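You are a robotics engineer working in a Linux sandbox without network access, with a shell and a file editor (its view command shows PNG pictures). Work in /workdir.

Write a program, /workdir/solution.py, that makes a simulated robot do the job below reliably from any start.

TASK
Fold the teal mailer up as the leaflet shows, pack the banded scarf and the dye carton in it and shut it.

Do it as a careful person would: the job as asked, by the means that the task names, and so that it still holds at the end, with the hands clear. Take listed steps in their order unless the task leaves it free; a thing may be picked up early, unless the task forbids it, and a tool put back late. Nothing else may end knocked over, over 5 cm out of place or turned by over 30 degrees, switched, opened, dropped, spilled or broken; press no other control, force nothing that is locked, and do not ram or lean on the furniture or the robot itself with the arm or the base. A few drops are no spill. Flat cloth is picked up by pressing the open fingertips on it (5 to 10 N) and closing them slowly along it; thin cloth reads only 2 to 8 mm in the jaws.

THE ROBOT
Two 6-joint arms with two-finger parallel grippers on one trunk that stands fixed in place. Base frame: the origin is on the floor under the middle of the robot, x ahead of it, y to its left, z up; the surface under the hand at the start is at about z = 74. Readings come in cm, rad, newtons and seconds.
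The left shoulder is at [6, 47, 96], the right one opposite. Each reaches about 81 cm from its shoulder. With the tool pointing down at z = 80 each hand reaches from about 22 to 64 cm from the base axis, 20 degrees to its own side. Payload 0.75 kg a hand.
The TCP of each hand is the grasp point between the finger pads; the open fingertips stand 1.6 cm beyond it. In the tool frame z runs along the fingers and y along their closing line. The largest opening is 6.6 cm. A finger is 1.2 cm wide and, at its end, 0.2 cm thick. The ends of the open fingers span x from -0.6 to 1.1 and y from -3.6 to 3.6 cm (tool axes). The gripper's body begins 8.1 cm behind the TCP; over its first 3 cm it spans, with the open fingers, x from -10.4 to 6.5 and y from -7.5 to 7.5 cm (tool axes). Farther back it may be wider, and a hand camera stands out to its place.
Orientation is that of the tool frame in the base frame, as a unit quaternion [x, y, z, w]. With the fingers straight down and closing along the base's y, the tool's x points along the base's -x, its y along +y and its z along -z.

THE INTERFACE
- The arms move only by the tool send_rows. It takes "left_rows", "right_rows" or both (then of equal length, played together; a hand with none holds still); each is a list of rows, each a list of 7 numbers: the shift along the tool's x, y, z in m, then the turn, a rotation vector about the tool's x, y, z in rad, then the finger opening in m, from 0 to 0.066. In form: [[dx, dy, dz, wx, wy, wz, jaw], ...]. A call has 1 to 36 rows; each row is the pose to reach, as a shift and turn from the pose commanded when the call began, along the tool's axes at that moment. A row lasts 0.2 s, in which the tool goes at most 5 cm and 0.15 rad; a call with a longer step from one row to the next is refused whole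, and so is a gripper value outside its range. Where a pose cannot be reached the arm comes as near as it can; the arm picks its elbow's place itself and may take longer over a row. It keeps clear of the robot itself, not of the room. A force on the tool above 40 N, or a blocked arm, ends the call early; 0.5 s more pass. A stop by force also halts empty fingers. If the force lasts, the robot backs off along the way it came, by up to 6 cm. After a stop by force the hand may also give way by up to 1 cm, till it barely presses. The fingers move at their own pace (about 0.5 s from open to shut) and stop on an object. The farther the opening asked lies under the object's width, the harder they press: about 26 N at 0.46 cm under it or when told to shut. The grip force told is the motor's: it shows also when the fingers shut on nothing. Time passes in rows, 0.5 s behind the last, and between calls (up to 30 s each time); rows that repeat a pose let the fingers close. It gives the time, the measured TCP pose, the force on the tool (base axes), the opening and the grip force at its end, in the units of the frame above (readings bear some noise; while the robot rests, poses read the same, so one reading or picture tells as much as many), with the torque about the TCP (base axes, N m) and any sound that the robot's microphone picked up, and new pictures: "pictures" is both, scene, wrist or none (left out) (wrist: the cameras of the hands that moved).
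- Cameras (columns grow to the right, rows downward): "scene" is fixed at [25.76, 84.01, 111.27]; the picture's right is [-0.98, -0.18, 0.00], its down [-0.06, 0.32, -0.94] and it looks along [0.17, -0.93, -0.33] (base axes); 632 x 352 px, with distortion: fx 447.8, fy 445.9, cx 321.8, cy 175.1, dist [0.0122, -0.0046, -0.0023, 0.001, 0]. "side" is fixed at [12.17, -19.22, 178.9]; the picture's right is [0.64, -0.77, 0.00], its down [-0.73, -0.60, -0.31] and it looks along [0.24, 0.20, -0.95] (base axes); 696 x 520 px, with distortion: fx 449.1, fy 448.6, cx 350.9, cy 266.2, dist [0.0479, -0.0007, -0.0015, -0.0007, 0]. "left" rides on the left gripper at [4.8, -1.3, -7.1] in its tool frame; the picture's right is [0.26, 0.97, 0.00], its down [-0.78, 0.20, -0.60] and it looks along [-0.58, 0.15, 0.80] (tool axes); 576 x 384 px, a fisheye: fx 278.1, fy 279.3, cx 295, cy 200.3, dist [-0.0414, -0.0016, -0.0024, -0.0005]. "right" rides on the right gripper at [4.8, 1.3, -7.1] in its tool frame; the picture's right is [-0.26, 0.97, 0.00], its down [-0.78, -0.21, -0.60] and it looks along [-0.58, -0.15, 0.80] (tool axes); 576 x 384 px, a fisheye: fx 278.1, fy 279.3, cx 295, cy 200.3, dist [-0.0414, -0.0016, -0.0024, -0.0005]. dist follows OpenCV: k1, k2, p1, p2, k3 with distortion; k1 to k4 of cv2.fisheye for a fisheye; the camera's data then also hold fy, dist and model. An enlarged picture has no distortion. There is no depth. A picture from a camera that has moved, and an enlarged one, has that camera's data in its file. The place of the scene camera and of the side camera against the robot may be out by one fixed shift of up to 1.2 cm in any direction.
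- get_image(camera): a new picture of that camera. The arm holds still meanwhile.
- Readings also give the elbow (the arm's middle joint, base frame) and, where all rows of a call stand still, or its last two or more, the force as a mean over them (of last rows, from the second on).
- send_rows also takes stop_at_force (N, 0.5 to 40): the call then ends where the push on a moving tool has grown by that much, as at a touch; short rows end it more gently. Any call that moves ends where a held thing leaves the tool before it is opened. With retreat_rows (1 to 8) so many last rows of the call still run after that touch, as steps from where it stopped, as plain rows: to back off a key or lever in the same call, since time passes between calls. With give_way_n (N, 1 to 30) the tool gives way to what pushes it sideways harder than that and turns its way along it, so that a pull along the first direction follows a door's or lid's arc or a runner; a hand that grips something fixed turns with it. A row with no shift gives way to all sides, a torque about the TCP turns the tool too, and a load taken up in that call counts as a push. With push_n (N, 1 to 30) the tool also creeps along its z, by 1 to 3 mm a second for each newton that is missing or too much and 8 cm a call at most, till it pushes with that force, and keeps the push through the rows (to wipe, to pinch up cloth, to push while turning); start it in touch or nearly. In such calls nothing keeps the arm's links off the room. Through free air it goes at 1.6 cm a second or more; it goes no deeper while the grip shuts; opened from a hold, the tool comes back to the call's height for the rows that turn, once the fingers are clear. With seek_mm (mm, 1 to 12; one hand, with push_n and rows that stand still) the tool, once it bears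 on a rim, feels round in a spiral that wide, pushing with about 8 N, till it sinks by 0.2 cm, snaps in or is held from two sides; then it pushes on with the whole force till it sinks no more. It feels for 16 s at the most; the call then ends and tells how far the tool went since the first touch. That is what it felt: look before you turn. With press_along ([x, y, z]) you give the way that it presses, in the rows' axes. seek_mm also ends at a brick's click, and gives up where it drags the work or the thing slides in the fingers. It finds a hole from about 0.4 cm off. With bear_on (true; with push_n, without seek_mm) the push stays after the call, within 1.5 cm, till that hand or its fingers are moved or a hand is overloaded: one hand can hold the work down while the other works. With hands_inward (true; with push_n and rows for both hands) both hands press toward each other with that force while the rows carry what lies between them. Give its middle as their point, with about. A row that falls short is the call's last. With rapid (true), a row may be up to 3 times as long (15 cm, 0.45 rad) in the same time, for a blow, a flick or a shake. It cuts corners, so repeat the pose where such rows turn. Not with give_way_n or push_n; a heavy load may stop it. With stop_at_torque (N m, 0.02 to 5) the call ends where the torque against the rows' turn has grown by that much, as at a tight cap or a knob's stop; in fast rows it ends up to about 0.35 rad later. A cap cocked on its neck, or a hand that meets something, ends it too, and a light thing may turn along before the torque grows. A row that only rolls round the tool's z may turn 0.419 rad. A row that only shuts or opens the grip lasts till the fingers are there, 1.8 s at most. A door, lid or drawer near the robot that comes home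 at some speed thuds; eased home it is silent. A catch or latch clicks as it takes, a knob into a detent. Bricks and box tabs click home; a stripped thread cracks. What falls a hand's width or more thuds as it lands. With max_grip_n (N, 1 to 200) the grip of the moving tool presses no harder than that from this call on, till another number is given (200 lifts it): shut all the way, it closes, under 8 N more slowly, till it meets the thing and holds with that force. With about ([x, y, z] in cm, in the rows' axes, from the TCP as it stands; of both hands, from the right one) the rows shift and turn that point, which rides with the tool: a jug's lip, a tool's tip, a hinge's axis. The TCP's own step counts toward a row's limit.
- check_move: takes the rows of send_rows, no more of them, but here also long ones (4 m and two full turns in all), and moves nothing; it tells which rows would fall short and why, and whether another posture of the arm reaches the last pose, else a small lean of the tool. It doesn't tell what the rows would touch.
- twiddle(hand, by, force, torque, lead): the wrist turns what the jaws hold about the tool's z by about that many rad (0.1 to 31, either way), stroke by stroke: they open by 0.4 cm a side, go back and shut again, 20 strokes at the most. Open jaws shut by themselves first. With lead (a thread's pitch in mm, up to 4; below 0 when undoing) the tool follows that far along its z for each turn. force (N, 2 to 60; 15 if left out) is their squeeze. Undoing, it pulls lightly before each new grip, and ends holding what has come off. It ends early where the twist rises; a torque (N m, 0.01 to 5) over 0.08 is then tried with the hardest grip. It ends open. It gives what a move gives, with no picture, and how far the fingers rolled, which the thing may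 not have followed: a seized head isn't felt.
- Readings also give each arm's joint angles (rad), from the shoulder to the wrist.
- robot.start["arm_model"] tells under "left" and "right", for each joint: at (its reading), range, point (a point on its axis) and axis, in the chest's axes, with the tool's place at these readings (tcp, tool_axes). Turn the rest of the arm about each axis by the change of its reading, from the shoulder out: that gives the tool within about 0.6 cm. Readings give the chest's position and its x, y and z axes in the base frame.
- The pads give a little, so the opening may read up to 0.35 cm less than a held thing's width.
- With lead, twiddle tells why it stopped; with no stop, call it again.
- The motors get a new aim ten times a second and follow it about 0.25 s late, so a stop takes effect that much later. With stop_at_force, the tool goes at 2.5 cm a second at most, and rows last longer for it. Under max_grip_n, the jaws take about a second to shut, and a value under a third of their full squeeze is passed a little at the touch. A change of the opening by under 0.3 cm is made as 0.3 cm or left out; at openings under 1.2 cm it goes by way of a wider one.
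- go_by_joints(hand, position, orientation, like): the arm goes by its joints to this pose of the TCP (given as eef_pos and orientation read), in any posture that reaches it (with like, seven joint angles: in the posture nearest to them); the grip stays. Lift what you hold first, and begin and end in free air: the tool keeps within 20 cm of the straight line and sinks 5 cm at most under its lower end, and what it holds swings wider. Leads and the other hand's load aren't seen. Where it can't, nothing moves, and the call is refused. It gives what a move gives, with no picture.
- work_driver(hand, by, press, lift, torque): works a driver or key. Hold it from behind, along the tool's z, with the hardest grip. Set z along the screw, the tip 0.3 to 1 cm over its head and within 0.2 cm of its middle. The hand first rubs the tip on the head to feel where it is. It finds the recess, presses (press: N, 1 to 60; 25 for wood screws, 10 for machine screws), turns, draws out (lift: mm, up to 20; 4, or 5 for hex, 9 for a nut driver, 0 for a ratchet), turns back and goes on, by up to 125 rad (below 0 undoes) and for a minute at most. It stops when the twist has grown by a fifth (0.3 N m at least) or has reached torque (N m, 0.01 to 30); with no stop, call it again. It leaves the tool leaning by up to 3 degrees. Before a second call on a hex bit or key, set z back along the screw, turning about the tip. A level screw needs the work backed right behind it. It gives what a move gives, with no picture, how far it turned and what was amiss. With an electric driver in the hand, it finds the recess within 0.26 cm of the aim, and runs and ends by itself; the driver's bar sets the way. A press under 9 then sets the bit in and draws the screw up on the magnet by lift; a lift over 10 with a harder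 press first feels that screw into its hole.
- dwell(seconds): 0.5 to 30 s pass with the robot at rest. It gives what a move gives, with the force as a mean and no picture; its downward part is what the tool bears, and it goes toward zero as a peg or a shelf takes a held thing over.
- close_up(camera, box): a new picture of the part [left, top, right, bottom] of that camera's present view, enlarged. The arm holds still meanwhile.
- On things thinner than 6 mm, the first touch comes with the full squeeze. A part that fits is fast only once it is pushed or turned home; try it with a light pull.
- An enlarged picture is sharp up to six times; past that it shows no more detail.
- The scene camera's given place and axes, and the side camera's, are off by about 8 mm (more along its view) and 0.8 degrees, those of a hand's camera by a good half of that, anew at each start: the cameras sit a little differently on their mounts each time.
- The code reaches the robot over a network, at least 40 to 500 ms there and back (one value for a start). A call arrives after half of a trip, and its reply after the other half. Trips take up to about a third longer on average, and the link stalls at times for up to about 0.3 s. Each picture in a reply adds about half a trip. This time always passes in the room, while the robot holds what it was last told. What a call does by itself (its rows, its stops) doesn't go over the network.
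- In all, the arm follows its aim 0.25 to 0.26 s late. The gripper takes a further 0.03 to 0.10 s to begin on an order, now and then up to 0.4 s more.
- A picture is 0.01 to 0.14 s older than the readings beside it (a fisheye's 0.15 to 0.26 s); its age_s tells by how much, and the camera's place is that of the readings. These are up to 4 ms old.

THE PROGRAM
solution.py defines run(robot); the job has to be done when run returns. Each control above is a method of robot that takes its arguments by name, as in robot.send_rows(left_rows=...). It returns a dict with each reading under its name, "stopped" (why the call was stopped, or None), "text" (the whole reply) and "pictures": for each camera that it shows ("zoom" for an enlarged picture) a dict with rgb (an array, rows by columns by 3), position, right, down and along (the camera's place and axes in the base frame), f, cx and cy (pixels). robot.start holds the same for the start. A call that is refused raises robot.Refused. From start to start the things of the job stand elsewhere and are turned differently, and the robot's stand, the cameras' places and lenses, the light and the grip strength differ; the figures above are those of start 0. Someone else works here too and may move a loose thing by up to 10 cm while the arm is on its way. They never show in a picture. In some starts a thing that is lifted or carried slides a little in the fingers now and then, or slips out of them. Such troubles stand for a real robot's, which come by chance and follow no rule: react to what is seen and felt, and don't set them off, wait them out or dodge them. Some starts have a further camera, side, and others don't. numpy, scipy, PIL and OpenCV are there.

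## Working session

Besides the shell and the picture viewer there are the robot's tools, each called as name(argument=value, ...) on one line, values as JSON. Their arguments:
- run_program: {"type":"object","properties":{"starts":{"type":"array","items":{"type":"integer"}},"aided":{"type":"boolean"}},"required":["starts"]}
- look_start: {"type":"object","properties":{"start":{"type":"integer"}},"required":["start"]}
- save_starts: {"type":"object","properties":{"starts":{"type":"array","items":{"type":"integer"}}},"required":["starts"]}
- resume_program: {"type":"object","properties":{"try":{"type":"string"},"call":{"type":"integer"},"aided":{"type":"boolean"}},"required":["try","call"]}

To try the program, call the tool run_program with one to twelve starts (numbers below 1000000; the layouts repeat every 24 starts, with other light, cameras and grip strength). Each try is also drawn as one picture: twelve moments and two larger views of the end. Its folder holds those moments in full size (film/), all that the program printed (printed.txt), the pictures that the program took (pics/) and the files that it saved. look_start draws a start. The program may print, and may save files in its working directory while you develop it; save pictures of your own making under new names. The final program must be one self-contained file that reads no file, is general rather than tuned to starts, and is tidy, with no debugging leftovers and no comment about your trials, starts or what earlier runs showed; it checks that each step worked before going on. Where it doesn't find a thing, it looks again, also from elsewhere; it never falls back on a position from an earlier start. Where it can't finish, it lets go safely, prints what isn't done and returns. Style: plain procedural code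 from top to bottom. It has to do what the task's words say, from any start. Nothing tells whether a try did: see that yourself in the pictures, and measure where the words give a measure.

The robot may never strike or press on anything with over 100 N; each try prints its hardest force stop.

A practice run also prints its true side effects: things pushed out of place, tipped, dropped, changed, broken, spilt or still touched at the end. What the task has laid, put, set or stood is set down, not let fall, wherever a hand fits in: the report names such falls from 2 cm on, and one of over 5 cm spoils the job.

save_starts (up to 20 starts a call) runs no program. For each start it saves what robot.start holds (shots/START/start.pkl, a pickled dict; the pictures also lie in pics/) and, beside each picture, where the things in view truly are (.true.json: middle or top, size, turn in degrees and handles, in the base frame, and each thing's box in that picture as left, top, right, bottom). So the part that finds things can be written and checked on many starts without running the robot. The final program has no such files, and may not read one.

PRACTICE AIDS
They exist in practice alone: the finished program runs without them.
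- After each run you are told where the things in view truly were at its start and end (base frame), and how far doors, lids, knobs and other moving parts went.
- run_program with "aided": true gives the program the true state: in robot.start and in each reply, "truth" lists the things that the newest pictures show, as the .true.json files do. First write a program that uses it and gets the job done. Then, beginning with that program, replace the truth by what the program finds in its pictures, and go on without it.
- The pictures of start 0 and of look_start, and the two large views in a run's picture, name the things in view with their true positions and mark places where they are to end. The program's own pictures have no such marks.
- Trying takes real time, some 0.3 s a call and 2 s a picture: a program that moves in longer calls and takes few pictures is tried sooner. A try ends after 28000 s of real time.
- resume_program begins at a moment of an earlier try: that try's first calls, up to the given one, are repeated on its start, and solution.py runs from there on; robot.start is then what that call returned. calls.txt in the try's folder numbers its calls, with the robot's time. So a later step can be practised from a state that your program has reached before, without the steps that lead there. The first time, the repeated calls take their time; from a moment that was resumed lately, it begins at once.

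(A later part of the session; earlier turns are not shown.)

```bash
cd /workdir; cat src/d_cal.py src/f_fold.py src/x_dev.py
```

```text
# ---------------------------------------------------------------- seeing the fingers and the flat blank

def finger_corners(jaw, s):
    """Corners of the last 3.2 cm of a finger in the tool frame: four at its end, four behind."""
    y = jaw / 2
    return np.array([(0.87, y, 1.6), (0.87, y + 0.21, 1.6), (-0.11, y + 0.21, 1.6), (-0.11, y, 1.6),
                     (1.52, y + 0.31, -1.6), (1.52, y + 1.57, -1.6), (-1.25, y + 1.57, -1.6),
                     (-1.25, y + 0.31, -1.6)]) * [1, s, 1]


def finger_silhouette(jaw, eye):
    """Points on the fingers' outline as seen from eye, with the edge's direction and the way out of the finger."""
    faces = [(0, 1, 2, 3), (0, 1, 5, 4), (1, 2, 6, 5), (2, 3, 7, 6), (3, 0, 4, 7)]
    found = []
    for s in (1, -1):
        c = finger_corners(jaw, s)
        facing = []
        for f in faces:
            n = np.cross(c[f[2]] - c[f[0]], c[f[3]] - c[f[1]])
            facing.append(n @ (c[f[0]] - c.mean(0)) * (n @ (eye - c[f[0]])) > 0)
        for i in range(5):
            for j in range(i):
                ends = c[sorted(set(faces[i]) & set(faces[j]))]
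                if len(ends) == 2 and facing[i] != facing[j] and np.linalg.norm(ends[1] - ends[0]) > 0.5:
                    along = unit(ends[1] - ends[0])
                    found += [(p, along, unit(p - c.mean(0)))
                              for p in np.linspace(ends[0] + 0.15 * along, ends[1] - 0.15 * along, 12)]
    return [np.array(a) for a in zip(*found)]


def edge_normals(cam, points, along, outward):
    uv = project(cam, points)
    n = (project(cam, points + 0.02 * along) - uv)[:, ::-1] * [1, -1]
    n /= np.linalg.norm(n, axis=1)[:, None] + 1e-9
    return uv, n * np.sign(np.sum(n * (project(cam, points + 0.02 * outward) - uv), 1))[:, None]


def find_drop(image, uv, normal, reach, ratio):
    """Where, within reach pixels along each normal, the image falls most steeply to under ratio of its value."""
    steps = np.arange(-reach - 3, reach + 3.1, 0.5)
    profile = sample(image, uv[:, None] + steps[None, :, None] * normal[:, None])
    fall = profile[:, :-4] - profile[:, 4:]
    score = fall[:, 4:-4] * (profile[:, 10:-2] < ratio * profile[:, :-12]) / (1 + (steps[6:-6] / reach) ** 2)
    k, i = score.argmax(1) + 4, np.arange(len(uv))
    a, b, c = fall[i, k - 1], fall[i, k], fall[i, k + 1]
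    shift = steps[k + 2] + np.clip(0.25 * (a - c) / np.minimum(a - 2 * b + c, -1e-3), -0.5, 0.5)
    return uv + shift[:, None] * normal, score.max(1)


def align_camera(cam, points, seen, normal, weight, scale, stiffness, home=None):
    """Moves the camera so that the points fall on the edges seen. Gives it, the misses and the information matrix."""
    for _ in range(3):
        miss = np.sum((project(cam, points) - seen) * normal, 1)
        jac = np.array([np.sum((project(nudged(cam, d), points) - seen) * normal, 1) - miss
                        for d in np.eye(6) * 1e-4]).T / 1e-4
        w = weight / (1 + (miss / scale) ** 2)
        info = jac.T @ (jac * w[:, None])
        away = np.r_[cam["position"] - home["position"], turn_of(cam["R"] @ home["R"].T)] if home else np.zeros(6)
        cam = nudged(cam, -np.linalg.solve(info + np.diag(stiffness), jac.T @ (w * miss) + stiffness * away))
    return cam, miss, info


def fit_mount(reply, hand):
    """The hand camera's true place in the tool frame, from the fingers in its picture."""
    home = camera_of(reply["pictures"][hand])
    rot = Rotation.from_quat(reply[hand + "_orientation"]).as_matrix()
    home.update(position=rot.T @ (home["position"] - reply[hand + "_eef_pos"]), R=rot.T @ home["R"])
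    bright = cv2.GaussianBlur(home["rgb"][..., 1].astype(np.float32), (0, 0), 0.6)
    cam = home
    for reach in (30, 25, 15, 8, 4, 3, 2):
        points, along, outward = finger_silhouette(reply[hand + "_grip_width"], cam["position"])
        uv, normal = edge_normals(cam, points, along, outward)
        seen, score = find_drop(bright, uv, -normal, reach, 0.65)
        cam, miss, _ = align_camera(cam, points, seen, normal, score > 12, reach / 4,
                                    np.array([0.25, 0.25, 0.25, 1e4, 1e4, 1e4]), home)
    return cam["position"], cam["R"], np.mean((np.abs(miss) < 0.8) & (score > 12))


def hand_camera(hand, picture):
    p, rot = tool_pose(hand)
    place, axes = W.arm[hand].mount
    return dict(picture, position=p + rot @ place, R=rot @ axes)


def fit_flat(cam, pose, reaches=(30, 20, 12, 8, 5, 3, 3)):
    """The camera's true place against the flat blank, how many edge points agree, and the information matrix."""
    rgb = cv2.GaussianBlur(cam["rgb"].astype(np.float32), (0, 0), 0.7)
    teal, bright = np.clip(rgb[..., 1] - rgb[..., 0], 0, None), rgb.max(2)
    points, outward = in_world(FLAT_POINTS, pose), FLAT_NORMALS @ mailer_axes(pose).T
    for reach in reaches:
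        uv, normal = edge_normals(cam, points, np.cross(UP, outward), outward)
        seen, score = find_drop(teal, uv, normal, reach, 0.45)
        good = ((score > 10) & (seen > 3).all(1) & (seen < np.array(teal.shape[::-1]) - 4).all(1)
                & (sample(bright, seen + 7 * normal) > 60))
        cam, miss, info = align_camera(cam, points, seen, normal, good, reach / 5, np.array([5, 5, 5, 500, 500, 500.0]))
    return cam, int((good & (np.abs(miss) < 1)).sum()), info


# ---------------------------------------------------------------- poses in the mailer's frame

def leaning(azimuth, tilt, housing):
    """Tool axes: the fingers point toward azimuth, tilted from straight down; the housing faces its own azimuth."""
    a = np.radians(azimuth)
    return about([np.sin(a), -np.cos(a), 0], tilt) @ about(UP, housing) @ np.diag([-1.0, 1, -1])


def spot(point, lean, jaw, finger=0, force=(0, 0, 0), side="left"):
    """The pose with a fingertip (finger 0: the middle of both) at point. For the right side it is mirrored."""
    rot = leaning(*lean)
    p = np.asarray(point, float) - rot @ [0.38, finger * (jaw / 2 + 0.1), 1.6]
    flip = np.array([-SIDE[side], 1, 1])
    axes = mailer_axes()
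    return in_world(p * flip), axes @ (rot * flip[:, None] * flip[[1, 0, 2]]), jaw, axes @ (np.array(force) * flip)


def on_flap(name, angle, along, radius, lean, jaw, finger=0, push=0, bear=0, gap=0.1, side="left"):
    """A fingertip on the outer face of a flap folded to angle: it pushes the flap on, and bears toward its crease."""
    _, point, direction, _ = PANELS[name]
    angles = {key: W.angle.get(key.replace("left", side), 0) for key in PANELS}
    rot, shift = panel_frames({**angles, **(angle if isinstance(angle, dict) else {name: angle})})[name]
    out = np.cross(UP, [*direction, 0])
    flat = np.array([*point, -gap]) + radius * out + along * np.abs([*direction, 0])
    return spot(rot @ flat + shift, lean, jaw, finger, rot @ (push * UP - bear * out), side)


def lifted(hand, height, jaw=None):
    arm = W.arm[hand]
    return arm.goal[0] + height * UP, arm.goal[1], arm.jaw if jaw is None else jaw, np.zeros(3)


def hold(hand, place, lean, jaw=0.0, force=10, side="left", above=9):
    """Presses the mailer on the table with the fingertips."""
    fly(**{hand: [spot((*place, above), lean, jaw, side=side), spot((*place, 2.5), lean, jaw, side=side)]})
    play({hand: [spot((*place, 0.9), lean, jaw, side=side)]}, speed=0.7, free=True)
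    play({hand: [spot((*place, 0.4), lean, jaw, side=side),
                 spot((*place, 0.4), lean, jaw, force=(0, 0, -force), side=side)]}, speed=0.4)


def let_go(hand, height=9):
    play({hand: [lifted(hand, 0), lifted(hand, 1)]}, speed=1)
    play({hand: [lifted(hand, height - 1)]}, free=True)


def drag(hand, pose):
    """Slides the mailer to a pose under the hand that presses on it."""
    arm, path, start = W.arm[hand], [], W.pose.copy()
    p, rot = in_mailer(arm.goal[0]), mailer_axes().T @ arm.goal[1]
    for t in np.linspace(0, 1, 7)[1:]:
        W.pose = start + (np.array(pose) - start) * t
        path.append((in_world(p), mailer_axes() @ rot, arm.jaw, arm.force))
    play({hand: path}, speed=1.0, spin=0.06)


def lift_edge(hand, name, along, radius, lean, finger, side="left"):
    """Sets an open finger on the table beside a flat flap, bears against the flap's edge and lifts it a little."""
    def beside(gap, height, down=0, bear=0):
        p, rot, jaw, force = on_flap(name, 0, along, radius + gap, lean, 6.0, finger, bear=bear, gap=-height, side=side)
        return p, rot, jaw, force - down * UP
    fly(**{hand: [beside(0.7, 8), beside(0.7, 2.5)]})
    for _ in range(4):
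        play({hand: [beside(0.7, 0.6)]}, speed=0.7, free=True)
        play({hand: [beside(0.7, 0, 1), beside(0, 0, 1), beside(0, 0, 1, 6)]}, speed=0.15)
        play({hand: [beside(0, 0, 0, 6), on_flap(name, 13, along, radius, lean, 6.0, finger, bear=6, gap=0, side=side)]},
             speed=0.3)
        print('bite', W.reply[hand + "_finger_force"])
        if W.reply[hand + "_finger_force"] > 1.2:
            return
        play({hand: [beside(0, 2), beside(0.7, 2)]}, speed=1)
    raise Stuck(f"the {name} could not be lifted")


import pickle, json, time
np.set_printoptions(precision=2, suppress=True, linewidth=200)
def frame(along, closing):
    z = unit(along); y = unit(np.asarray(closing, float) - z * (z @ np.asarray(closing, float)))
    return np.array([np.cross(y, z), y, z]).T
def lean(az, tilt, housing):
    """tool tilted from vertical toward azimuth az (mailer frame); its housing faces azimuth housing"""
    return about([np.sin(np.radians(az)), -np.cos(np.radians(az)), 0], tilt) @ about(UP, housing) @ np.diag([-1.0, 1, -1])
def mir(h, az): return az if h == 'left' else 180 - az
def at(p, R, jaw, point=None, s=0, force=(0,0,0)):
    point = np.array([0.38, s * (jaw / 2 + 0.1), 1.6]) if point is None else np.asarray(point)
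    Rw = mailer_axes() @ R
    return (in_world(p) - Rw @ point, Rw, jaw, mailer_axes() @ np.array(force,float))
def tip(h, s=0):
    p, R = tool_pose(h)
    return in_mailer(p + R @ np.array([0.38, s * (W.reply[h + '_grip_width'] / 2 + 0.1), 1.6]))
def truth(r=None):
    r = r or W.reply
    return {t['name'].replace('teal mailer ', ''): t for t in r.get('truth', [])}
def tpose(r=None):
    T = truth(r); m = T['teal mailer']; a = np.radians(m['yaw'])
    for n, sg in (('back wall', 1), ('front wall', -1)):
        if n in T:
            d = (np.array(T[n]['pivot']) - m['centre']) * sg; b = np.arctan2(d[1], d[0]) - np.pi / 2
            a = a + np.pi * np.round((b - a) / np.pi); break
    if 'left outer wall' in T and 'right outer wall' in T:
        d = np.array(T['right outer wall']['pivot']) - T['left outer wall']['pivot']; a = np.arctan2(d[1], d[0])
    return np.array([m['centre'][0], m['centre'][1], a])
def short(n): return ''.join(w[0] for w in n.split()) if ' ' in n else n
def key_of(n): return n.replace(' wall top',' top').replace(' wall','').replace('lid wing','wing').replace('tuck flap','tuck')
def tangles(r=None):
    T={key_of(n):t for n,t in truth(r).items() if 'now' in t}; A={k:t['now'] for k,t in T.items()}
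    def ang(k,sg):
        d=mailer_axes().T@np.array(T[k]['axis'])*(1 if k.startswith('left') else -1); return np.degrees(np.arctan2(d[2]*sg,d[1]))
    for s in HANDS:
        if s+' front ear' in T: A.setdefault('front',ang(s+' front ear',-1))
        if s+' back ear' in T: A.setdefault('back',ang(s+' back ear',1))
    for s in HANDS:
        if s+' wing' in T and 'back' in A: A.setdefault('lid',(ang(s+' wing',1)-A['back']+90)%360-90)
    return A
def tstr(r=None):
    T = truth(r)
    s = ' '.join(f"{short(n)}={v:.0f}" for n, v in sorted(tangles(r).items()) if abs(v) > 1.5)
    if 'teal mailer' in T:
        m = T['teal mailer']; s += f" | M {in_mailer(m['centre'])[:2].round(1)} yaw {(m['yaw']-np.degrees(W.pose[2])+90)%180-90:.0f}"+(f" tilt {m['tilt']}" if m.get('tilt') else '')
    return s
def say(tag, h=None, s=0):
    o = f"[{W.reply['clock']:.0f}] {tag}"
    for hh in ([h] if h else HANDS): o += f" {hh[0]}:tip {tip(hh, s).round(1)} F {(mailer_axes().T @ np.array(W.reply[hh + '_force'])).round()} g {W.reply[hh+'_grip_width']}"
    print(o, tstr(), ('STOP ' + W.reply['stopped'][:90]) if W.reply['stopped'] else '', W.reply.get('sound', '') )
def zoom(name, P, rad, cam='scene'):
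    c = camera_of(W.cams[cam]); P = in_world(P); u = project(c, P); s = rad * c['f'] / np.linalg.norm(P - c['position']); H, Wd = c['rgb'].shape[:2]
    r = W.robot.close_up(camera=cam, box=[float(max(0, u[0] - s * Wd / H)), float(max(0, u[1] - s)), float(min(Wd, u[0] + s * Wd / H)), float(min(H, u[1] + s))])
    cv2.imwrite('z_' + name + '.png', r['pictures']['zoom']['rgb'][:, :, ::-1]); return r
def save_state(name):
    st = {k: v for k, v in vars(W).items() if k not in ('robot',)}
    pickle.dump(st, open(name + '.state', 'wb')); print('STATE', name, 'clock', W.reply['clock'])
def load_state(robot, path):
    vars(W).update(pickle.load(open(path, 'rb'))); W.robot = robot
def dev_begin(robot):
    W.robot = robot; W.reply = robot.start; W.cams = robot.start['pictures']
    W.pose = tpose(robot.start)
    for h in HANDS:
        arm = W.arm[h] = make_arm(robot.start, h)
        m = fit_mount(robot.start, h); arm.mount = m[:2]; print(h, 'mount', m[0], m[2])
    for h in HANDS:
        p = [36.0, -SIDE[h] * 22.0, 96.0]
        take_readings(robot.go_by_joints(hand=h, position=p, orientation=[0, 1, 0, 0]))
        W.arm[h].command = W.arm[h].goal = (np.array(p), np.diag([-1.0, 1, -1]))
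def dev_calibrate(views):
    from scipy.optimize import least_squares
    data = {h: [] for h in HANDS}
    for v in views:
        r = play({h: [at(*v[h], OPEN)] for h in v}, hold=2, free=True, pictures='wrist')
        for h in v:
            arm = W.arm[h]; c0 = hand_camera(h, r['pictures'][h])
            c, n, info = max((fit_flat(nudged(c0, np.r_[0, 0, 0, np.random.randn(3) * 0.04 * (k > 0)]), W.pose) for k in range(4 if len(data[h]) < 2 else 1)), key=lambda o: o[1])
            pe = c['position'] - c['R'] @ arm.mount[1].T @ arm.mount[0]
            if n: print(h, n, 'pred err', pe - tool_pose(h)[0], 'track err', tool_pose(h)[0] - arm.goal[0], 'lead', (arm.lead*1000).round().ravel())
            if n > 120: data[h].append((arm.q.copy(), np.zeros(6), pe, c['R'] @ arm.mount[1].T))
            def f(x):
                o = []
                for q, sl, p, R in data[h]:
                    p1, R1 = forward(arm, q + sl + x)[:2]; o.append(np.r_[p1 - p, turn_of(R1 @ R.T) * 10])
                return np.r_[np.ravel(o), x * 3]
            arm.offset = least_squares(f, arm.offset).x
    print({h: np.degrees(W.arm[h].offset) for h in HANDS})
    return data

def std_cal():
    V=[((14,2,14),30,5,90),((10,-2,9),-20,25,40),((14,2,8),90,25,30),((11,-3,10),-60,20,-20),((13,-2,7),-20,30,70),((13,2,7),30,10,10),((14,0,6),100,20,80)]
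    return dev_calibrate([{h:((SIDE[h]*p[0],p[1],p[2]), lean(mir(h,az),t,mir(h,ho))) for h in HANDS} for p,az,t,ho in V])
LOG=[]
_take=take_readings
def take_readings(reply):
    odd=[l for l in reply.get('text','').split('\n') if l.strip() and not l.startswith(('left_','right_','chest','clock','truth','stops so far','picture')) and 'joints allow' not in l]
    if odd: print('  TEXT',' / '.join(odd)[:260])
    _take(reply); LOG.append(({h:(a.command,a.offset.copy(),a.lead.copy(),a.goal) for h,a in W.arm.items()},{k:v for k,v in reply.items() if k not in('pictures','text')}))
def peek(tag,h=None,s=0,cam='scene'):
    r=W.robot.get_image(camera=cam); W.reply=dict(W.reply,truth=r.get('truth',[])); say(tag,h,s)
def _unused(h,force):
    arm=W.arm[h]; d=arm.command[1].T@(-UP)
    take_readings(W.robot.send_rows(**{h+'_rows':[[0,0,0,0,0,0,arm.jaw/100]]*5},push_n=force,press_along=d.tolist(),bear_on=True))
def low_finger(R): return -1 if R[2,1]>0 else 1
X_=np.array([1.,0,0])
def look(tag,h='left',s=1,upd=True,cams=None):
    tr=[]
    for c in cams or [h]: tr+=W.robot.get_image(camera=c).get('truth',[])
    W.reply=dict(W.reply,truth=tr); say(tag+f" gf {W.reply[h+'_finger_force']}",h,s)
    if upd and 'teal mailer' in truth():
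        p=tpose(); p[2]=W.pose[2]+(p[2]-W.pose[2]+np.pi/2)%np.pi-np.pi/2; W.pose[:]=p
def page(phi,x,r,dive,yaw,lag,jaw,gap=0,N=0,T=0):
    R=about(X_,phi)@about(UP,-yaw)@lean(0,90-dive,90)@about(UP,-lag)
    return at(np.array([x,5.65,0.15])+about(X_,phi)@np.array([0,r,-0.25-gap]),R,jaw,s=1,force=about(X_,phi)@np.array([0,-T,N]))
def shifted(pose,d): return (pose[0]+np.asarray(d,float),*pose[1:])
def here(h,jaw=None): a=W.arm[h]; return (*a.goal,a.jaw if jaw is None else jaw,np.zeros(3))

def see(tag,h='left',s=0,upd=True,cams=('scene','side')):
    look(tag,h,s,upd=upd,cams=cams)
    if upd: W.angle.update(tangles())
def guarded(robot,state,*steps):
    import traceback,sys
    try:
        load_state(robot,state); take_readings(robot.start)
        for f in steps: f(); save_state(f.__name__)
    except (Blocked,Stuck) as e: print('ERR',str(e)[:100],[f'{f.name}:{f.lineno}' for f in traceback.extract_tb(sys.exc_info()[2])]); see('end')
    finally: pickle.dump((robot.start,LOG),open('log.pkl','wb'))
```

```bash
cd /workdir; cat exp/e22.py; echo ------------; cat exp/e25.py
```

```text
def back1():
    fly(left=[spot((-16,4,12),(0,9,90),6.0,1)])
    h='left'; n='left back ear'
    hold('right',(6.5,4.5),(165,30,90),0,12)
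    L=(0,5,90)
    lift_edge(h,n,8.3,5.17,L,1)
    play({h:[on_flap(n,a,8.3,5.17,L,6.0,1,bear=b,gap=0) for a,b in ((20,6),(35,4))]},speed=0.5)
    play({h:[on_flap(n,35,8.3,5.5,L,6.0,1,gap=0),on_flap(n,30,8.3,6.5,L,6.0,1,gap=0)]},speed=1); W.angle[n]=12; see('ear')
    L=(-15,57,75)
    play({'right':[lifted('right',0),lifted('right',1)]},speed=1)
    fly(left=[spot((-17,8.3,4),(0,20,90),OPEN,1),spot((-16,9,1.7),L,OPEN,1)])
    hold('right',(6.5,0),(120,37.5,150),0,12)
    play({h:[spot((-15.2,9.5,0.6),L,OPEN,1)]},free=True,speed=0.6)
    play({h:[spot((-15.2,9.5,0.12),L,OPEN,1,(0,0,-1.5)),spot((-12,10,0.12),L,OPEN,1,(0,0,-1.5)),spot((-9.6,10.4,0.2),L,OPEN,1)]},speed=0.7); see('under',s=1,upd=False)
    P=[(10,-8,5.0,(-12,56,68)),(25,-7.3,5.4,(-8,62,60)),(45,-7,5.6,(-11,79,35)),(70,-7,5.6,(-13,79,14)),(85,-7,5.6,(-14,76,7)),(100,-7,5.6,(-14,73,0))]
    play({h:[on_flap('back',a,x,r,l,OPEN,1) for a,x,r,l in P]},speed=1.2,hold=5); see('up',s=1,upd=False)
    play({h:[on_flap('back',a,-7,5.6,l,OPEN,1) for a,l in ((70,(-13,79,14)),(42,(-11,79,35)))]+[on_flap('back',40,-18,5.8,(-11,79,35),OPEN,1)]},speed=1.5); W.angle['back']=50; see('back1')
    fly(left=[spot((-20,0,12),(0,45,35),OPEN,1)])
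def front1():
    h='left'; n='left front ear'
    let_go('right',3)
    fly(left=[spot((-16,-6,12),(0,5,90),6.0,1)])
    hold('right',(6.5,-4.5),(180,24,140),0,10,above=3)
    L=(0,5,90)
    lift_edge(h,n,-8.0,5.17,L,1)
    play({h:[on_flap(n,a,-8.0,5.17,L,6.0,1,bear=b,gap=0) for a,b in ((22,5),(38,4))]},speed=0.5)
    play({h:[on_flap(n,38,-8.0,5.5,L,6.0,1,gap=0),on_flap(n,30,-8.0,6.5,L,6.0,1,gap=0)]},speed=1); W.angle[n]=12; see('ear')
    L=(-12,57,80)
    let_go('right',3)
    fly(left=[spot((-17,-8.3,4),(0,20,90),OPEN,1),spot((-16,-9,1.7),L,OPEN,1)])
    hold('right',(6.5,0),(180,30,150),0,10,above=3)
    play({h:[spot((-15.2,-9.3,0.5),L,OPEN,1)]},free=True,speed=0.6)
    play({h:[spot((-13.5,-9.5,0.42),L,OPEN,1),spot((-9.6,-10.1,0.45),L,OPEN,1)]},speed=0.7); see('under',s=1,upd=False)
    P=[(11,-8.3,4.7,(-12,59,85)),(25,-7.6,4.9,(-12,65,88)),(45,-7.3,5.1,(-8,70,92)),(65,-7.3,5.2,(-2,70,95)),(88,-7.3,5.2,(5,65,95))]
    play({h:[on_flap('front',a,x,r,l,OPEN,1) for a,x,r,l in P]},speed=1.2,hold=3); see('up',s=1,upd=False)
    play({h:[on_flap('front',65,-7.3,5.2,P[3][3],OPEN,1),on_flap('front',37,-7.6,5.0,P[1][3],OPEN,1),on_flap('front',35,-17,5.0,P[1][3],OPEN,1)]},speed=1.5); W.angle['front']=40; see('front1')
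    fly(left=[spot((-18,-6,12),(-12,50,80),OPEN,1),spot((-14,-8,13),(0,12,60),OPEN,1)])
    let_go('right')
def at_edge(a,X,tilt,depth,push=0,bear=0,gap=0.1):
    p,R,j,f=on_flap('front',a,X,6.2,(90,tilt,0),6.0,-1,push,bear,gap)
    return p+depth*R[:,2],R,j,f
def front2():
    h='left'; X=-2.6
    hold('right',(18,0),(-150,27,30),OPEN,10); see('held','right')
    a0=W.angle['front']
    p=at_edge(a0,X,9,1.3); p=(p[0]-mailer_axes()[:,1]*0.9,*p[1:])
    fly(left=[shifted(p,5*UP),p])
    play({h:[at_edge(a,X,t,1.3,1) for a,t in ((a0,9),(55,15),(70,20))]},speed=0.8); see('f',s=-1,upd=False)
    P=[(85,5.0,2,0),(105,5.0,2,1),(125,5.1,3,2),(140,5.2,3,1),(150,5.2,3,1)]
    for part in (P[:2],P[2:]):
        play({h:[on_flap('front',a,X,r,(90,20,0),6.0,-1,n,b) for a,r,n,b in part]},speed=0.8,hold=2); see('f',s=-1,upd=False)
    W.robot.dwell(seconds=3); see('f',s=-1,upd=False); L=(90,20,0)
    play({h:[on_flap('front',a,X,5.3,L,6.0,-1) for a in (145,130,110,90,75)]+[spot((X,-8,9),L,6.0,-1)]},speed=1.5); W.angle['front']=87; see('front2')
    fly(left=[spot((-18,-5,12),(0,45,35),OPEN,1)])
def back2():
    h='left'; a0=W.angle['back']; L=(-10,68,48)
    fly(left=[on_flap('back',a0-8,-19,5.8,L,OPEN,1)])
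    play({h:[on_flap('back',a0-8,-7.3,5.6,L,OPEN,1)]},speed=2)
    P=[(70,(-25,76,5),1,0),(90,(-40,70,-28),1,1),(110,(-60,60,-58),2,2),(130,(-63,60,-60),2,2),(150,(-68,58,-62),3,1)]
    for part in (P[:3],P[3:]):
        play({h:[on_flap('back',a,-7.3,5.4,l,OPEN,1,n,b) for a,l,n,b in part]},speed=1,hold=2); see('b',s=1,upd=False)
    W.robot.dwell(seconds=4)
    play({h:[on_flap('back',a,-7.3,5.5,l,OPEN,1) for a,l,n,b in P[::-1]]+[on_flap('back',70,-19,5.6,P[0][1],OPEN,1)]},speed=1.5); W.angle['back']=87; see('back2')
def run(robot): guarded(robot,'/workdir/runs/037_start7/front1.state',front2,back2)
------------
def curl(a1,a2,a3): return {'left outer':a1,'left top':a2,'left inner':a3}
def roll_side(h,o):
    n='left inner'; Y=-0.5; S=SIDE[h]
    def L(t): return np.degrees(np.arctan2(6,t)),np.hypot(6,t),-90
    hold(o,(4.7,-1.5),(165,13,0),0,9,side=h,above=12)
    lift_edge(h,n,0,6.0,(0,5,-90),-1,side=h)
    def at_end(a,depth,lean,bear=0,out=0,jaw=6.0,s=-1):
        p,R,j,f=on_flap(n,curl(*a),0,6.0+out,lean,jaw,s,bear=bear,gap=0,side=h)
        return p+depth*R[:,2],R,j,f
    play({h:[at_end((0,a,b),0,(0,t,-90),f) for a,b,t,f in ((12,14,8,5),(13,32,14,4),(13,55,18,4))]},speed=0.5)
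    K=(0,20,-90)
    play({h:[at_end((0,13,52),0,K,0,0.5),at_end((0,10,40),0,K,0,1.6),spot((-23.3,0,3),K,6.0,-1,side=h)]},speed=1)
    play({h:[spot((-23.3,0,3),K,0,-1,side=h)]},hold=2)
    play({h:[spot((-22.8,0,0.7),K,0,1,side=h)]},speed=0.7,free=True); see('rest',h,-S,upd=False)
    play({h:[spot((-21.9,0,0.7),K,0,1,side=h),at_end((2,10,33),1.8,K,1,jaw=0,s=1),at_end((18,12,52),1.7,K,1,jaw=0,s=1)]},speed=0.6)
    play({h:[on_flap(n,curl(*a),Y,4.3,L(18),j,1,1,side=h) for a,j in (((40,12,68),3),((62,13,80),6.4),((80,14,86),6.4))]},speed=0.8); see('a3',h,-S,upd=False)
    def astride(a,r1,r2,gap=0.1):
        A=on_panel('left outer',np.array([-9.33-r1,Y,-gap]),curl(*a)); B=on_panel(n,np.array([-16.3-r2,Y,-0.1]),curl(*a)); d=B-A
        return spot(B,L(np.degrees(np.arctan2(d[2],d[0]))),min(np.linalg.norm(d)-0.2,OPEN),1,side=h)
    play({h:[astride((89,20,95),4.0,4.3),astride((89,40,95),3.0,4.3)]},speed=0.5); see('225',h,-S,upd=False)
    play({o:[lifted(o,0),lifted(o,1)]},speed=1); play({o:[spot(p,(165,15,0),0,side=h) for p in ((5.5,-1.5,4),(7,-1.5,8),(16,-1.5,12))]},free=True)
    play({h:[astride((89,60,95),2.3,4.3)]},speed=0.5); see('245',h,-S,upd=False)
    play({h:[spot((-9,Y,1.9),L(0),j,side=h) for j in (1.4,1.0)]},speed=0.3,hold=3); see('shut',h,1,upd=False)
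    play({h:[spot((-9,Y,1.9),L(0),0.6,side=h)]},hold=5); see('squeeze',h,1,upd=False)
    play({h:[spot((-9,Y,1.9),L(0),3,side=h)]},hold=3); see('open',h,1,upd=False)
    play({h:[lifted(h,10)]},free=True); see('done',h,1)
def rside():
    let_go('left',12); fly(right=[spot((-22,0,12),(0,5,-90),6.0,-1,side='right')]); roll_side('right','left')
EAR={'back':[(-25,4.6,(5,49,90)),(15,4.5,(5,50,90)),(45,4.5,(5,50,90)),(80,4.5,(8,51,95)),(120,4.4,(12,52,100)),(145,4.3,(14,53,103)),(163,4.3,(14,54,105))],
     'front':[(-25,4.6,(0,45,110)),(15,4.5,(0,45,110)),(45,4.5,(0,45,110)),(80,4.5,(0,45,110)),(120,4.4,(0,46,118)),(145,4.3,(-10,50,120)),(163,4.3,(-14,52,120))]}
def fold_ear(h,wall):
    n=f'left {wall} ear'; P=EAR[wall]; Y=7.6 if wall=='back' else -7.6
    def at_(a,r,L,push=0,w=84): return on_flap(n,{n:a,wall:w},Y,r,L,0,push=push,gap=0.2,side=h)
    out=at_(-14,7.5,P[0][2])
    fly(**{h:[spot((-18,Y*0.6,8),P[0][2],0,side=h),shifted(out,1.5*UP),out]})
    play({h:[at_(*P[0])]},speed=1,free=True)
    play({h:[at_(*p,1) for p in P[1:4]]+[at_(*p,1,88) for p in P[4:]]},speed=1,hold=10); see('e',h,upd=False)
    play({h:[at_(*p,0,90) for p in P[5:2:-1]]+[spot((-13,Y*0.2,5),P[2][2],0,side=h),spot((-16,0,9),P[2][2],0,side=h)]},speed=1.5); W.angle[n.replace('left',h)]=90; see('e',h)
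def lears(): fold_ear('left','back'); fold_ear('left','front')
def rears():
    let_go('right',12)
    hold('left',(18,0),(-150,27,30),OPEN,9,side='right')
    fold_ear('right','back'); fold_ear('right','front')
def run(robot): guarded(robot,'/workdir/runs/038_start7/back2.state',lears,rears,rside)
```

```bash
cd /workdir; cat runs/045_start7/printed.txt | cut -c1-260; cat mos.py; cat plan.py; cat dry.py; tail -60 runs/045_start7/calls.txt | cut -c1-110
```

```text
  TEXT taken
[192] e gf 26.0 l:tip [-4.8  4.4  2.3] F [-3. -7.  6.] g 0.0 back=71 front=83 lbe=160 rbe=-5 rfe=-3 | M [0. 0.] yaw 0  
[196] e gf 25.5 l:tip [-16.   -0.    8.8] F [ 3.  7. -8.] g 0.0 back=71 front=83 lbe=90 rbe=-5 rfe=-3 | M [0. 0.] yaw 0  
[206] e gf 25.5 l:tip [-4.9 -4.3  2.1] F [-3. -5.  4.] g 0.0 back=71 front=74 lbe=90 lfe=165 rbe=-5 rfe=-3 | M [0. 0.] yaw 0  
[210] e gf 25.9 l:tip [-15.9  -0.    9. ] F [ 0. -2. -7.] g 0.0 back=71 front=74 lbe=90 lfe=93 rbe=-5 rfe=-3 | M [0. 0.] yaw 0  
STATE lears clock 209.8
[232] e gf 26.1 r:tip [4.8 4.4 2.5] F [ 6. -9.  6.] g 0.0 back=71 front=74 lbe=90 lfe=93 rbe=163 rfe=-3 | M [0.1 0.1] yaw -1  
[236] e gf 25.8 r:tip [15.8  0.2  9.3] F [-7.  9. -6.] g 0.0 back=71 front=74 lbe=90 lfe=93 rbe=92 rfe=-3 | M [0.1 0.1] yaw -1  
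[246] e gf 25.6 r:tip [ 4.7 -4.8  2. ] F [ 7. -6.  4.] g 0.0 back=71 front=74 lbe=90 lfe=93 rbe=91 rfe=171 | M [0. 0.] yaw -0  
[250] e gf 25.7 r:tip [15.8  0.2  9. ] F [-8. 10. -7.] g 0.0 back=71 front=74 lbe=90 lfe=93 rbe=91 rfe=96 | M [0. 0.] yaw -0  
STATE rears clock 250.0
bite 5.6
[285] rest gf 26.4 r:tip [22.8 -0.2  0.6] F [ 5. -7.  4.] g 0.0 back=71 front=74 lbe=90 lfe=74 rfe=96 ri=22 | M [0.1 0.1] yaw -0  
[293] a3 gf 0.1 r:tip [ 6.2 -0.8  6.8] F [13. -9.  4.] g 6.42 back=71 front=74 lbe=90 lfe=74 rbe=91 rfe=96 ri=96 ro=76 rt=12 | M [0.  0.2] yaw 1  
[296] 225 gf 19.7 r:tip [ 4.9 -0.6  5.9] F [11. -9. 17.] g 4.09 back=80 front=74 lbe=90 lfe=74 rbe=138 rfe=115 ri=104 ro=96 rt=2 | M [0.  0.2] yaw 1  
[301] 245 gf 31.6 r:tip [ 4.8 -0.6  5.9] F [ 12. -12.  20.] g 3.91 back=80 front=73 lfe=74 rbe=134 rfe=115 ri=107 ro=96 | M [-0.1  0.3] yaw 1  
[309] shut gf 33.1 r:tip [ 8.8 -0.5  5.6] F [  8. -10.  25.] g 3.63 back=79 front=73 lfe=74 rbe=127 rfe=114 ri=111 ro=96 rt=-4 | M [-0.1  0.3] yaw 1  
[316] squeeze gf 33.4 r:tip [ 8.8 -0.4  5.7] F [ 6. -7. 28.] g 3.44 back=78 front=73 lfe=74 rbe=118 rfe=108 ri=114 ro=95 rt=-4 | M [-0.1  0.3] yaw 1  
[318] open gf 14.7 r:tip [ 8.9 -0.4  5.6] F [ 11. -12.  23.] g 3.44 back=78 front=73 lfe=74 rbe=116 rfe=105 ri=111 ro=94 | M [-0.1  0.3] yaw 1  
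[321] done gf 0.1 r:tip [10.4 -1.  11.8] F [ 3. -3. -7.] g 3.01 back=78 front=73 lbe=90 lfe=74 rbe=92 rfe=96 ri=67 ro=55 | M [ 0.2 -0.1] yaw -0  
STATE rside clock 321.1
import sys,cv2,numpy as np,glob
# usage: mos.py cols scale crop(x0,y0,x1,y1|-) files...
cols=int(sys.argv[1]); sc=float(sys.argv[2]); crop=sys.argv[3]; F=[f for a in sys.argv[4:] for f in sorted(glob.glob(a))]
ims=[]
for f in F:
    im=cv2.imread(f)
    if crop!='-': x0,y0,x1,y1=map(int,crop.split(',')); im=im[y0:y1,x0:x1]
    im=cv2.resize(im,None,fx=sc,fy=sc,interpolation=cv2.INTER_AREA if sc<1 else cv2.INTER_CUBIC); cv2.putText(im,f.split('/')[-1][:-4],(2,12),0,0.45,(0,255,255),1); ims.append(im)
H=max(i.shape[0] for i in ims); Wd=max(i.shape[1] for i in ims)
ims=[cv2.copyMakeBorder(i,0,H-i.shape[0],0,Wd-i.shape[1],0) for i in ims]; ims+=[ims[0]*0]*(-len(ims)%cols)
cv2.imwrite('/workdir/pics/t.png',np.vstack([np.hstack(ims[k:k+cols]) for k in range(0,len(ims),cols)]))
"""orientation planner: DP over (az,tilt,housing) for given tip keyframes"""
from chk import *
from scipy.spatial.transform import Rotation as Ro
S=load()
G=np.array([(a,t,h) for t in np.arange(0,91,7.5) for a in (range(-180,180,15) if t else [0]) for h in range(-180,180,15)])
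RG=np.array([S.lean(*g) for g in G]); QG=Ro.from_matrix(RG).as_quat()
FC=loft([(1.6,-0.11,0.87,0,0.21),(-2.3,-1.5,1.66,0.38,1.87),(-3.6,-2.0,2.9,0.5,2.3),(-4.9,-2.5,2.9,0.6,2.4),(-5.4,-1.9,2.0,0.65,2.3),(-8.1,-1.9,2.0,0.9,2.2)],0.9)
def thin(P,d):
    _,i=np.unique(np.round(P/d),axis=0,return_index=True); return P[i]
FC=thin(FC,0.7); FC=np.vstack([FC,S.finger_corners(0,1)[:4]])
BC={k:thin(v,1.9) for k,v in BODY.items()}
BOTH=False
def ik(hand,p,R):
    s=S.SIDE[hand]; w=p-19.97*R[:,:,2]-[6,-47*s,96]; a=np.arctan2(w[:,1],w[:,0]); r=np.hypot(w[:,0],w[:,1]); d=np.hypot(r,w[:,2]); L1=30.585; L2=30
    al=np.arccos(np.clip((L1**2+d**2-L2**2)/(2*L1*d),-1,1)); be=np.arccos(np.clip((L1**2+L2**2-d**2)/(2*L1*L2),-1,1))
    up=np.arctan2(r,w[:,2])-al; q2=up-0.196; q23=up+np.pi-be; q3=q23-q2
    M=Ro.from_euler('ZY',np.c_[a,q23]).as_matrix().transpose(0,2,1)@R
    q5=np.arccos(np.clip(M[:,2,2],-1,1)); q4=np.arctan2(M[:,1,2],M[:,0,2]); q6=np.arctan2(M[:,2,1],-M[:,2,0]); wr=lambda x:(x+np.pi)%(2*np.pi)-np.pi
    A=np.degrees(np.c_[s*a,q2,q3,s*q4,q5,s*q6]); B=np.degrees(np.c_[s*a,q2,q3,s*wr(q4+np.pi),-q5,s*wr(q6+np.pi)])
    return A,B,d
def ok(q,d): return (d<59.6)&(q[:,1]>-98)&(q[:,1]<67)&(q[:,2]<172)&(abs(q[:,3])<165)&(q[:,4]>-98)&(q[:,4]<118)&(abs(q[:,4])>12)&(abs(q[:,5])<165)
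def pdist(P,angle,skip=()):
    fr=S.panel_frames(angle); best=np.full(P.shape[:-1],9.,'f4'); who=np.zeros(P.shape[:-1],'i1')
    for k,n in enumerate(S.PANELS):
        if n in skip: continue
        R,t=fr[n]; q=(P-t.astype('f4'))@R.astype('f4'); h=np.abs(q[...,2]-0.15)-0.15; m=h<3
        ij=np.clip(np.round((q[m][:,:2]+50)*10).astype(int),0,999); d=sdf(S,n)[ij[:,1],ij[:,0]]; hm=h[m]
        v=np.full(best.shape,9.,'f4'); v[m]=np.where((d<0)&(hm<0),np.maximum(d,hm),np.hypot(np.maximum(d,0),np.maximum(hm,0)))
        who[v<best]=k; best=np.minimum(best,v)
    who[P[...,2]<best]=len(S.PANELS); return np.minimum(best,P[...,2]),who
NAMES=[S.short(n) for n in S.PANELS]+['table','HAND','bench']
def body(R,p,jaw,point):
    T=np.vstack([(FC+[0,jaw/2,0])*[1,s,1] for s in (1,-1)]+list(BC.values())); return (T-point)@R.T+p
def grip_point(k): return np.array(k.get('point',[0.38,k.get('s',0)*(k['jaw']/2+0.1),1.6]))
def evaluate(k,R,stages,bm=1.5):
    jaw=k['jaw']; pt=grip_point(k)
    T=np.vstack([(FC+[0,jaw/2,0])*[1,s,1] for s in (1,-1)]+list(BC.values())); nf=2*len(FC)
    part=['f+']*len(FC)+['f-']*len(FC)+sum([[n]*len(v) for n,v in BC.items()],[])
    mg=np.r_[np.clip(0.16*(np.linalg.norm(T[:nf]-pt,axis=1)-2.2),-0.25,0.7),np.full(len(T)-nf,bm)]
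    if k.get('both'): mg[:nf]=np.clip(0.16*(1.6-T[:nf,2]-2.2),-0.3,0.7)
    P=(np.einsum('nij,pj->npi',R,T-pt)+k['p']).astype('f4'); d,who=pdist(P,k['angle'],k.get('skip',())); sl=d-mg
    near=mg<0.15; sl[:,near]=np.where(sl[:,near]<0,3*sl[:,near],9); sl[:,:nf]*=np.where(sl[:,:nf]>0,2.5,1)
    if k.get('other') is not None:
        d2=cKDTree(k['other']).query(P[:,::3].reshape(-1,3),distance_upper_bound=6)[0].reshape(len(R),-1)-3
        m=d2<sl[:,::3]; who[:,::3][m]=len(S.PANELS)+1; sl[:,::3]=np.minimum(sl[:,::3],d2)
    for st in stages:
        a=np.radians(st[2]); x=st[0]+np.cos(a)*P[...,0]-np.sin(a)*P[...,1]; b=np.hypot(np.maximum(x-18,0),np.maximum(P[...,2]-9,0))-1.5
        who[b<sl]=len(S.PANELS)+2; sl=np.minimum(sl,b)
    i=sl.argmin(1); n=np.arange(len(R)); return sl[n,i],[f'{part[a]}/{NAMES[b]}' for a,b in zip(i,who[n,i])]
def plan(hand,keys,stages,smooth=1.0,cap=1.0,maxrot=50,brief=False):
    prev=None; back=[]; info=[]
    for k in keys:
        idx=np.arange(len(G))
        if 'cons' in k: idx=idx[k['cons'](RG,G)]
        qs=[[],[]]; good=np.ones((2,len(idx)),bool)
        for st in stages:
            pose=np.array([st[0],st[1],np.radians(st[2])]); Rw=S.mailer_axes(pose)@RG[idx]; p=S.in_world(k['p'],pose)-Rw@grip_point(k)
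            A,B,d=ik(hand,p,Rw); good&=[ok(A,d),ok(B,d)&BOTH]; qs[0].append(A); qs[1].append(B)
        use=good.any(0); sl=np.full(len(idx),-9.); why=np.array(['']*len(idx),object)
        if not use.any(): print('no IK',k['p']); return
        sl[use],why[use]=evaluate(k,RG[idx[use]],stages)
        b,j=np.nonzero(good&(sl>min(-1.0,sl.max()-1)))
        q=np.array(qs)[b,:,j]; cost=(cap-np.minimum(sl[j],cap))**2+np.minimum(sl[j],0)**2*8+np.maximum(0,25-abs(q[:,:,4]).min(1))**2/400+(k['pref'](RG[idx[j]],G[idx[j]]) if 'pref' in k else 0)
        o=np.argsort(cost)[:2500]; j,q,cost=j[o],q[o],cost[o]
        if prev:
            ang=np.degrees(2*np.arccos(np.clip(abs(QG[idx[j]]@prev[0].T),0,1))); dq=np.max([abs(q[:,None,s,c]-prev[1][None,:,s,c]) for s in range(len(stages)) for c in (3,5)],0)
            tot=prev[2][None]+smooth*(ang/40)**2+50*(ang>maxrot)+(np.maximum(dq-45,0)/15)**2+50*(np.sign(q[:,None,0,4])!=np.sign(prev[1][None,:,0,4]))
            back.append(tot.argmin(1)); cost=cost+tot.min(1)
        prev=(QG[idx[j]],q,cost); info.append((idx[j],sl[j],why[j],q))
    i=prev[2].argmin(); cost=prev[2][i]; out=[]
    for n in range(len(keys)-1,-1,-1):
        out.append([x[i] for x in info[n]]); i=back[n-1][i] if n else 0
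    show=list(zip(keys,out[::-1]))
    for k,(g,sl,why,q) in [min(show,key=lambda o:o[1][1])] if brief else show: print(f"  {k.get('tag',''):6s} p {np.round(k['p'],1)} lean{tuple(G[g].tolist())} slack {sl:.1f} {why} q456",*[x[3:].round().astype(int) for x in q])
    return [RG[o[0]] for o in out[::-1]]
def check(hand,keys,Rs,stages):
    for k,R in zip(keys,Rs):
        sl,why=evaluate(k,R[None],stages); o=''
        for st in stages:
            pose=np.array([st[0],st[1],np.radians(st[2])]); Rw=S.mailer_axes(pose)@R[None]; A,B,d=ik(hand,S.in_world(k['p'],pose)-Rw@grip_point(k),Rw); o+=f' | {A[0,3:].round().astype(int)} d{d[0]:.0f}'
        print(f"  {k.get('tag',''):6s} p {np.round(k['p'],1)} slack {sl[0]:.1f} {why[0]}{o}")
def hand_pts(p,R,jaw,s=0): return body(R,np.array(p),jaw,np.array([0.38,s*(jaw/2+0.1),1.6]))
def onp(name,x,y,angle,z=0.0): return S.on_panel(name,np.array([x,y,z]),angle)
def outer_side(name,angle,deg=12):
    n=S.panel_frames(angle)[name][0][:,2]
    return lambda R,G:R[:,:,2]@n>np.sin(np.radians(deg))
def params(R):
    z=R[:,2]; t=np.degrees(np.arccos(-z[2])); az=np.degrees(np.arctan2(z[1],z[0])); M=S.lean(az,t,0).T@R
    return round(az),round(t),round(np.degrees(np.arctan2(-M[1,0],M[0,0])))
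def H(hand,tag,ps,keys,ST,jaw=0,cap=2.0,z=0.3):
  print(tag)
  for p in ps:
    for lo,hi in ((45,135),(-45,45),(-135,-45),(135,181)):
      plan(hand,[dict(p=np.array([*p,z]),jaw=jaw,both=True,angle=a,cons=lambda R,G:(G[:,1]<50)&(G[:,2]>=lo)&(G[:,2]<hi),other=o) for a,o in keys],ST,smooth=100,cap=cap,brief=True)
"""dry run of solution.py: python3 dry.py STATE [x y yaw]; prints IK trouble and clearances of free moves"""
import sys, pickle, numpy as np, types, os, traceback
from scipy.spatial.transform import Rotation
import chk
src=open('/workdir/solution.py').read(); S=types.ModuleType('S'); exec(compile(src,'solution.py','exec'),S.__dict__)
W=S.W
class Fake:
    class Refused(Exception): pass
    t=0
    def rep(s):
        r={'stopped':None,'clock':s.t,'pictures':{},'text':''}
        for h,a in W.arm.items():
            p,R=S.forward(a,a.q)[:2]; r.update({h+'_eef_pos':p.tolist(),h+'_orientation':Rotation.from_matrix(R).as_quat().tolist(),h+'_joint angles':np.insert(a.q,2,0).tolist(),h+'_force':[0,0,0],h+'_grip_width':a.jaw,h+'_finger_force':3})
        return r
    start=property(rep)
    def get_image(s,**k): return s.rep()
    def dwell(s,seconds): s.t+=seconds; return s.rep()
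F=Fake()
def play(paths,speed=3.0,spin=0.11,hold=0,free=False,**k):
    where=' '.join(f'{f.name}:{f.lineno}' for f in traceback.extract_stack()[:-1] if f.filename=='solution.py' and f.name not in('run','fly'))
    plans={}
    for h,p in paths.items():
        try: plans[h]=S.motor_rows(W.arm[h],S.densify(W.arm[h],p,speed,spin))
        except S.Stuck: print(where,h,'UNREACHABLE'); raise
    n=max(map(len,plans.values())); F.t+=(n+hold)*0.2+0.8; worst={}
    for i in range(n):
        for h,rows in plans.items():
            a=W.arm[h]; a.command,a.jaw,a.goal,a.force,q,a.way=rows[min(i,len(rows)-1)]; dq=np.degrees(abs(q-a.offset-a.q).max()); a.q=q-a.offset; qd=np.degrees(q)
            for key,v in (('dq',-dq if dq>22 else None),('q5',qd[4] if not 14<qd[4]<118 else None),('q6',-abs(qd[5]) if abs(qd[5])>166 else None),('q4',-abs(qd[3]) if abs(qd[3])>166 else None)):
                if v is not None: worst[h[0]+' '+key]=min(v,worst.get(h[0]+' '+key,999))
        if i%2 and i<n-1: continue
        for h in plans:
            a=W.arm[h]; o=W.arm['left' if h=='right' else 'right']
            for it in filter(None,chk.report(S,(*a.goal,a.jaw),W.angle,(*o.goal,o.jaw),lim=1.0,flim=0.2).split(', ')):
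                key,v=it.split()
                if free or 'HAND' in key or 'bench' in key or 'table' in key: worst[h[0]+' '+key]=min(float(v),worst.get(h[0]+' '+key,99))
    if worst: print(where,'::',', '.join(f'{k} {v:.1f}' for k,v in worst.items()))
    W.reply=F.rep(); return W.reply
S.play=play; S.see=S.say=S.look=S.save_state=S.fw=lambda *a,**k:None
_load=S.load_state
def load(robot,path):
    _load(robot,path); S.DRY=True
    if len(sys.argv)>2:
        W.pose=np.array([float(sys.argv[1]),float(sys.argv[2]),np.radians(float(sys.argv[3]))])
S.load_state=load
os.makedirs('/tmp/dry',exist_ok=True); os.chdir('/tmp/dry')
try: S.run(F)
except S.Stuck: traceback.print_exc(limit=-5)
print('time',round(F.t))
122 213.3 s send_rows
123 216.4 s send_rows
124 217.8 s send_rows
125 220.1 s send_rows
126 224.2 s send_rows
127 225.8 s send_rows
128 232.0 s send_rows
129 232.2 s get_image
130 232.5 s get_image
131 236.0 s send_rows
132 236.1 s get_image
133 236.4 s get_image
134 238.6 s send_rows
135 240.1 s send_rows
136 246.4 s send_rows
137 246.5 s get_image
138 246.8 s get_image
139 250.0 s send_rows
140 250.2 s get_image
141 250.4 s get_image
142 252.0 s send_rows
143 253.5 s send_rows
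144 260.9 s send_rows
145 263.4 s send_rows
146 264.6 s send_rows
147 266.9 s send_rows
148 268.4 s send_rows
149 269.7 s send_rows
150 274.5 s send_rows
151 276.4 s send_rows
152 279.9 s send_rows
153 282.2 s send_rows
154 283.7 s send_rows
155 285.1 s send_rows
156 285.3 s get_image
157 285.6 s get_image
158 289.6 s send_rows
159 292.7 s send_rows
160 292.8 s get_image
161 293.1 s get_image
162 296.0 s send_rows
163 296.2 s get_image
164 296.4 s get_image
165 298.1 s send_rows
166 300.1 s send_rows
167 301.3 s send_rows
168 301.5 s get_image
169 301.8 s get_image
170 308.9 s send_rows
171 309.1 s get_image
172 309.4 s get_image
173 316.2 s send_rows
174 316.4 s get_image
175 316.6 s get_image
176 318.2 s send_rows
177 318.4 s get_image
178 318.7 s get_image
179 321.1 s send_rows
180 321.2 s get_image
181 321.5 s get_image
```

```bash
cd /workdir; P=runs/045_start7/pics; python3 mos.py 2 1 - $P/199_scene.png $P/204_scene.png $P/207_scene.png $P/210_scene.png $P/213_scene.png $P/216_scene.png
```

```text
(no output)
```

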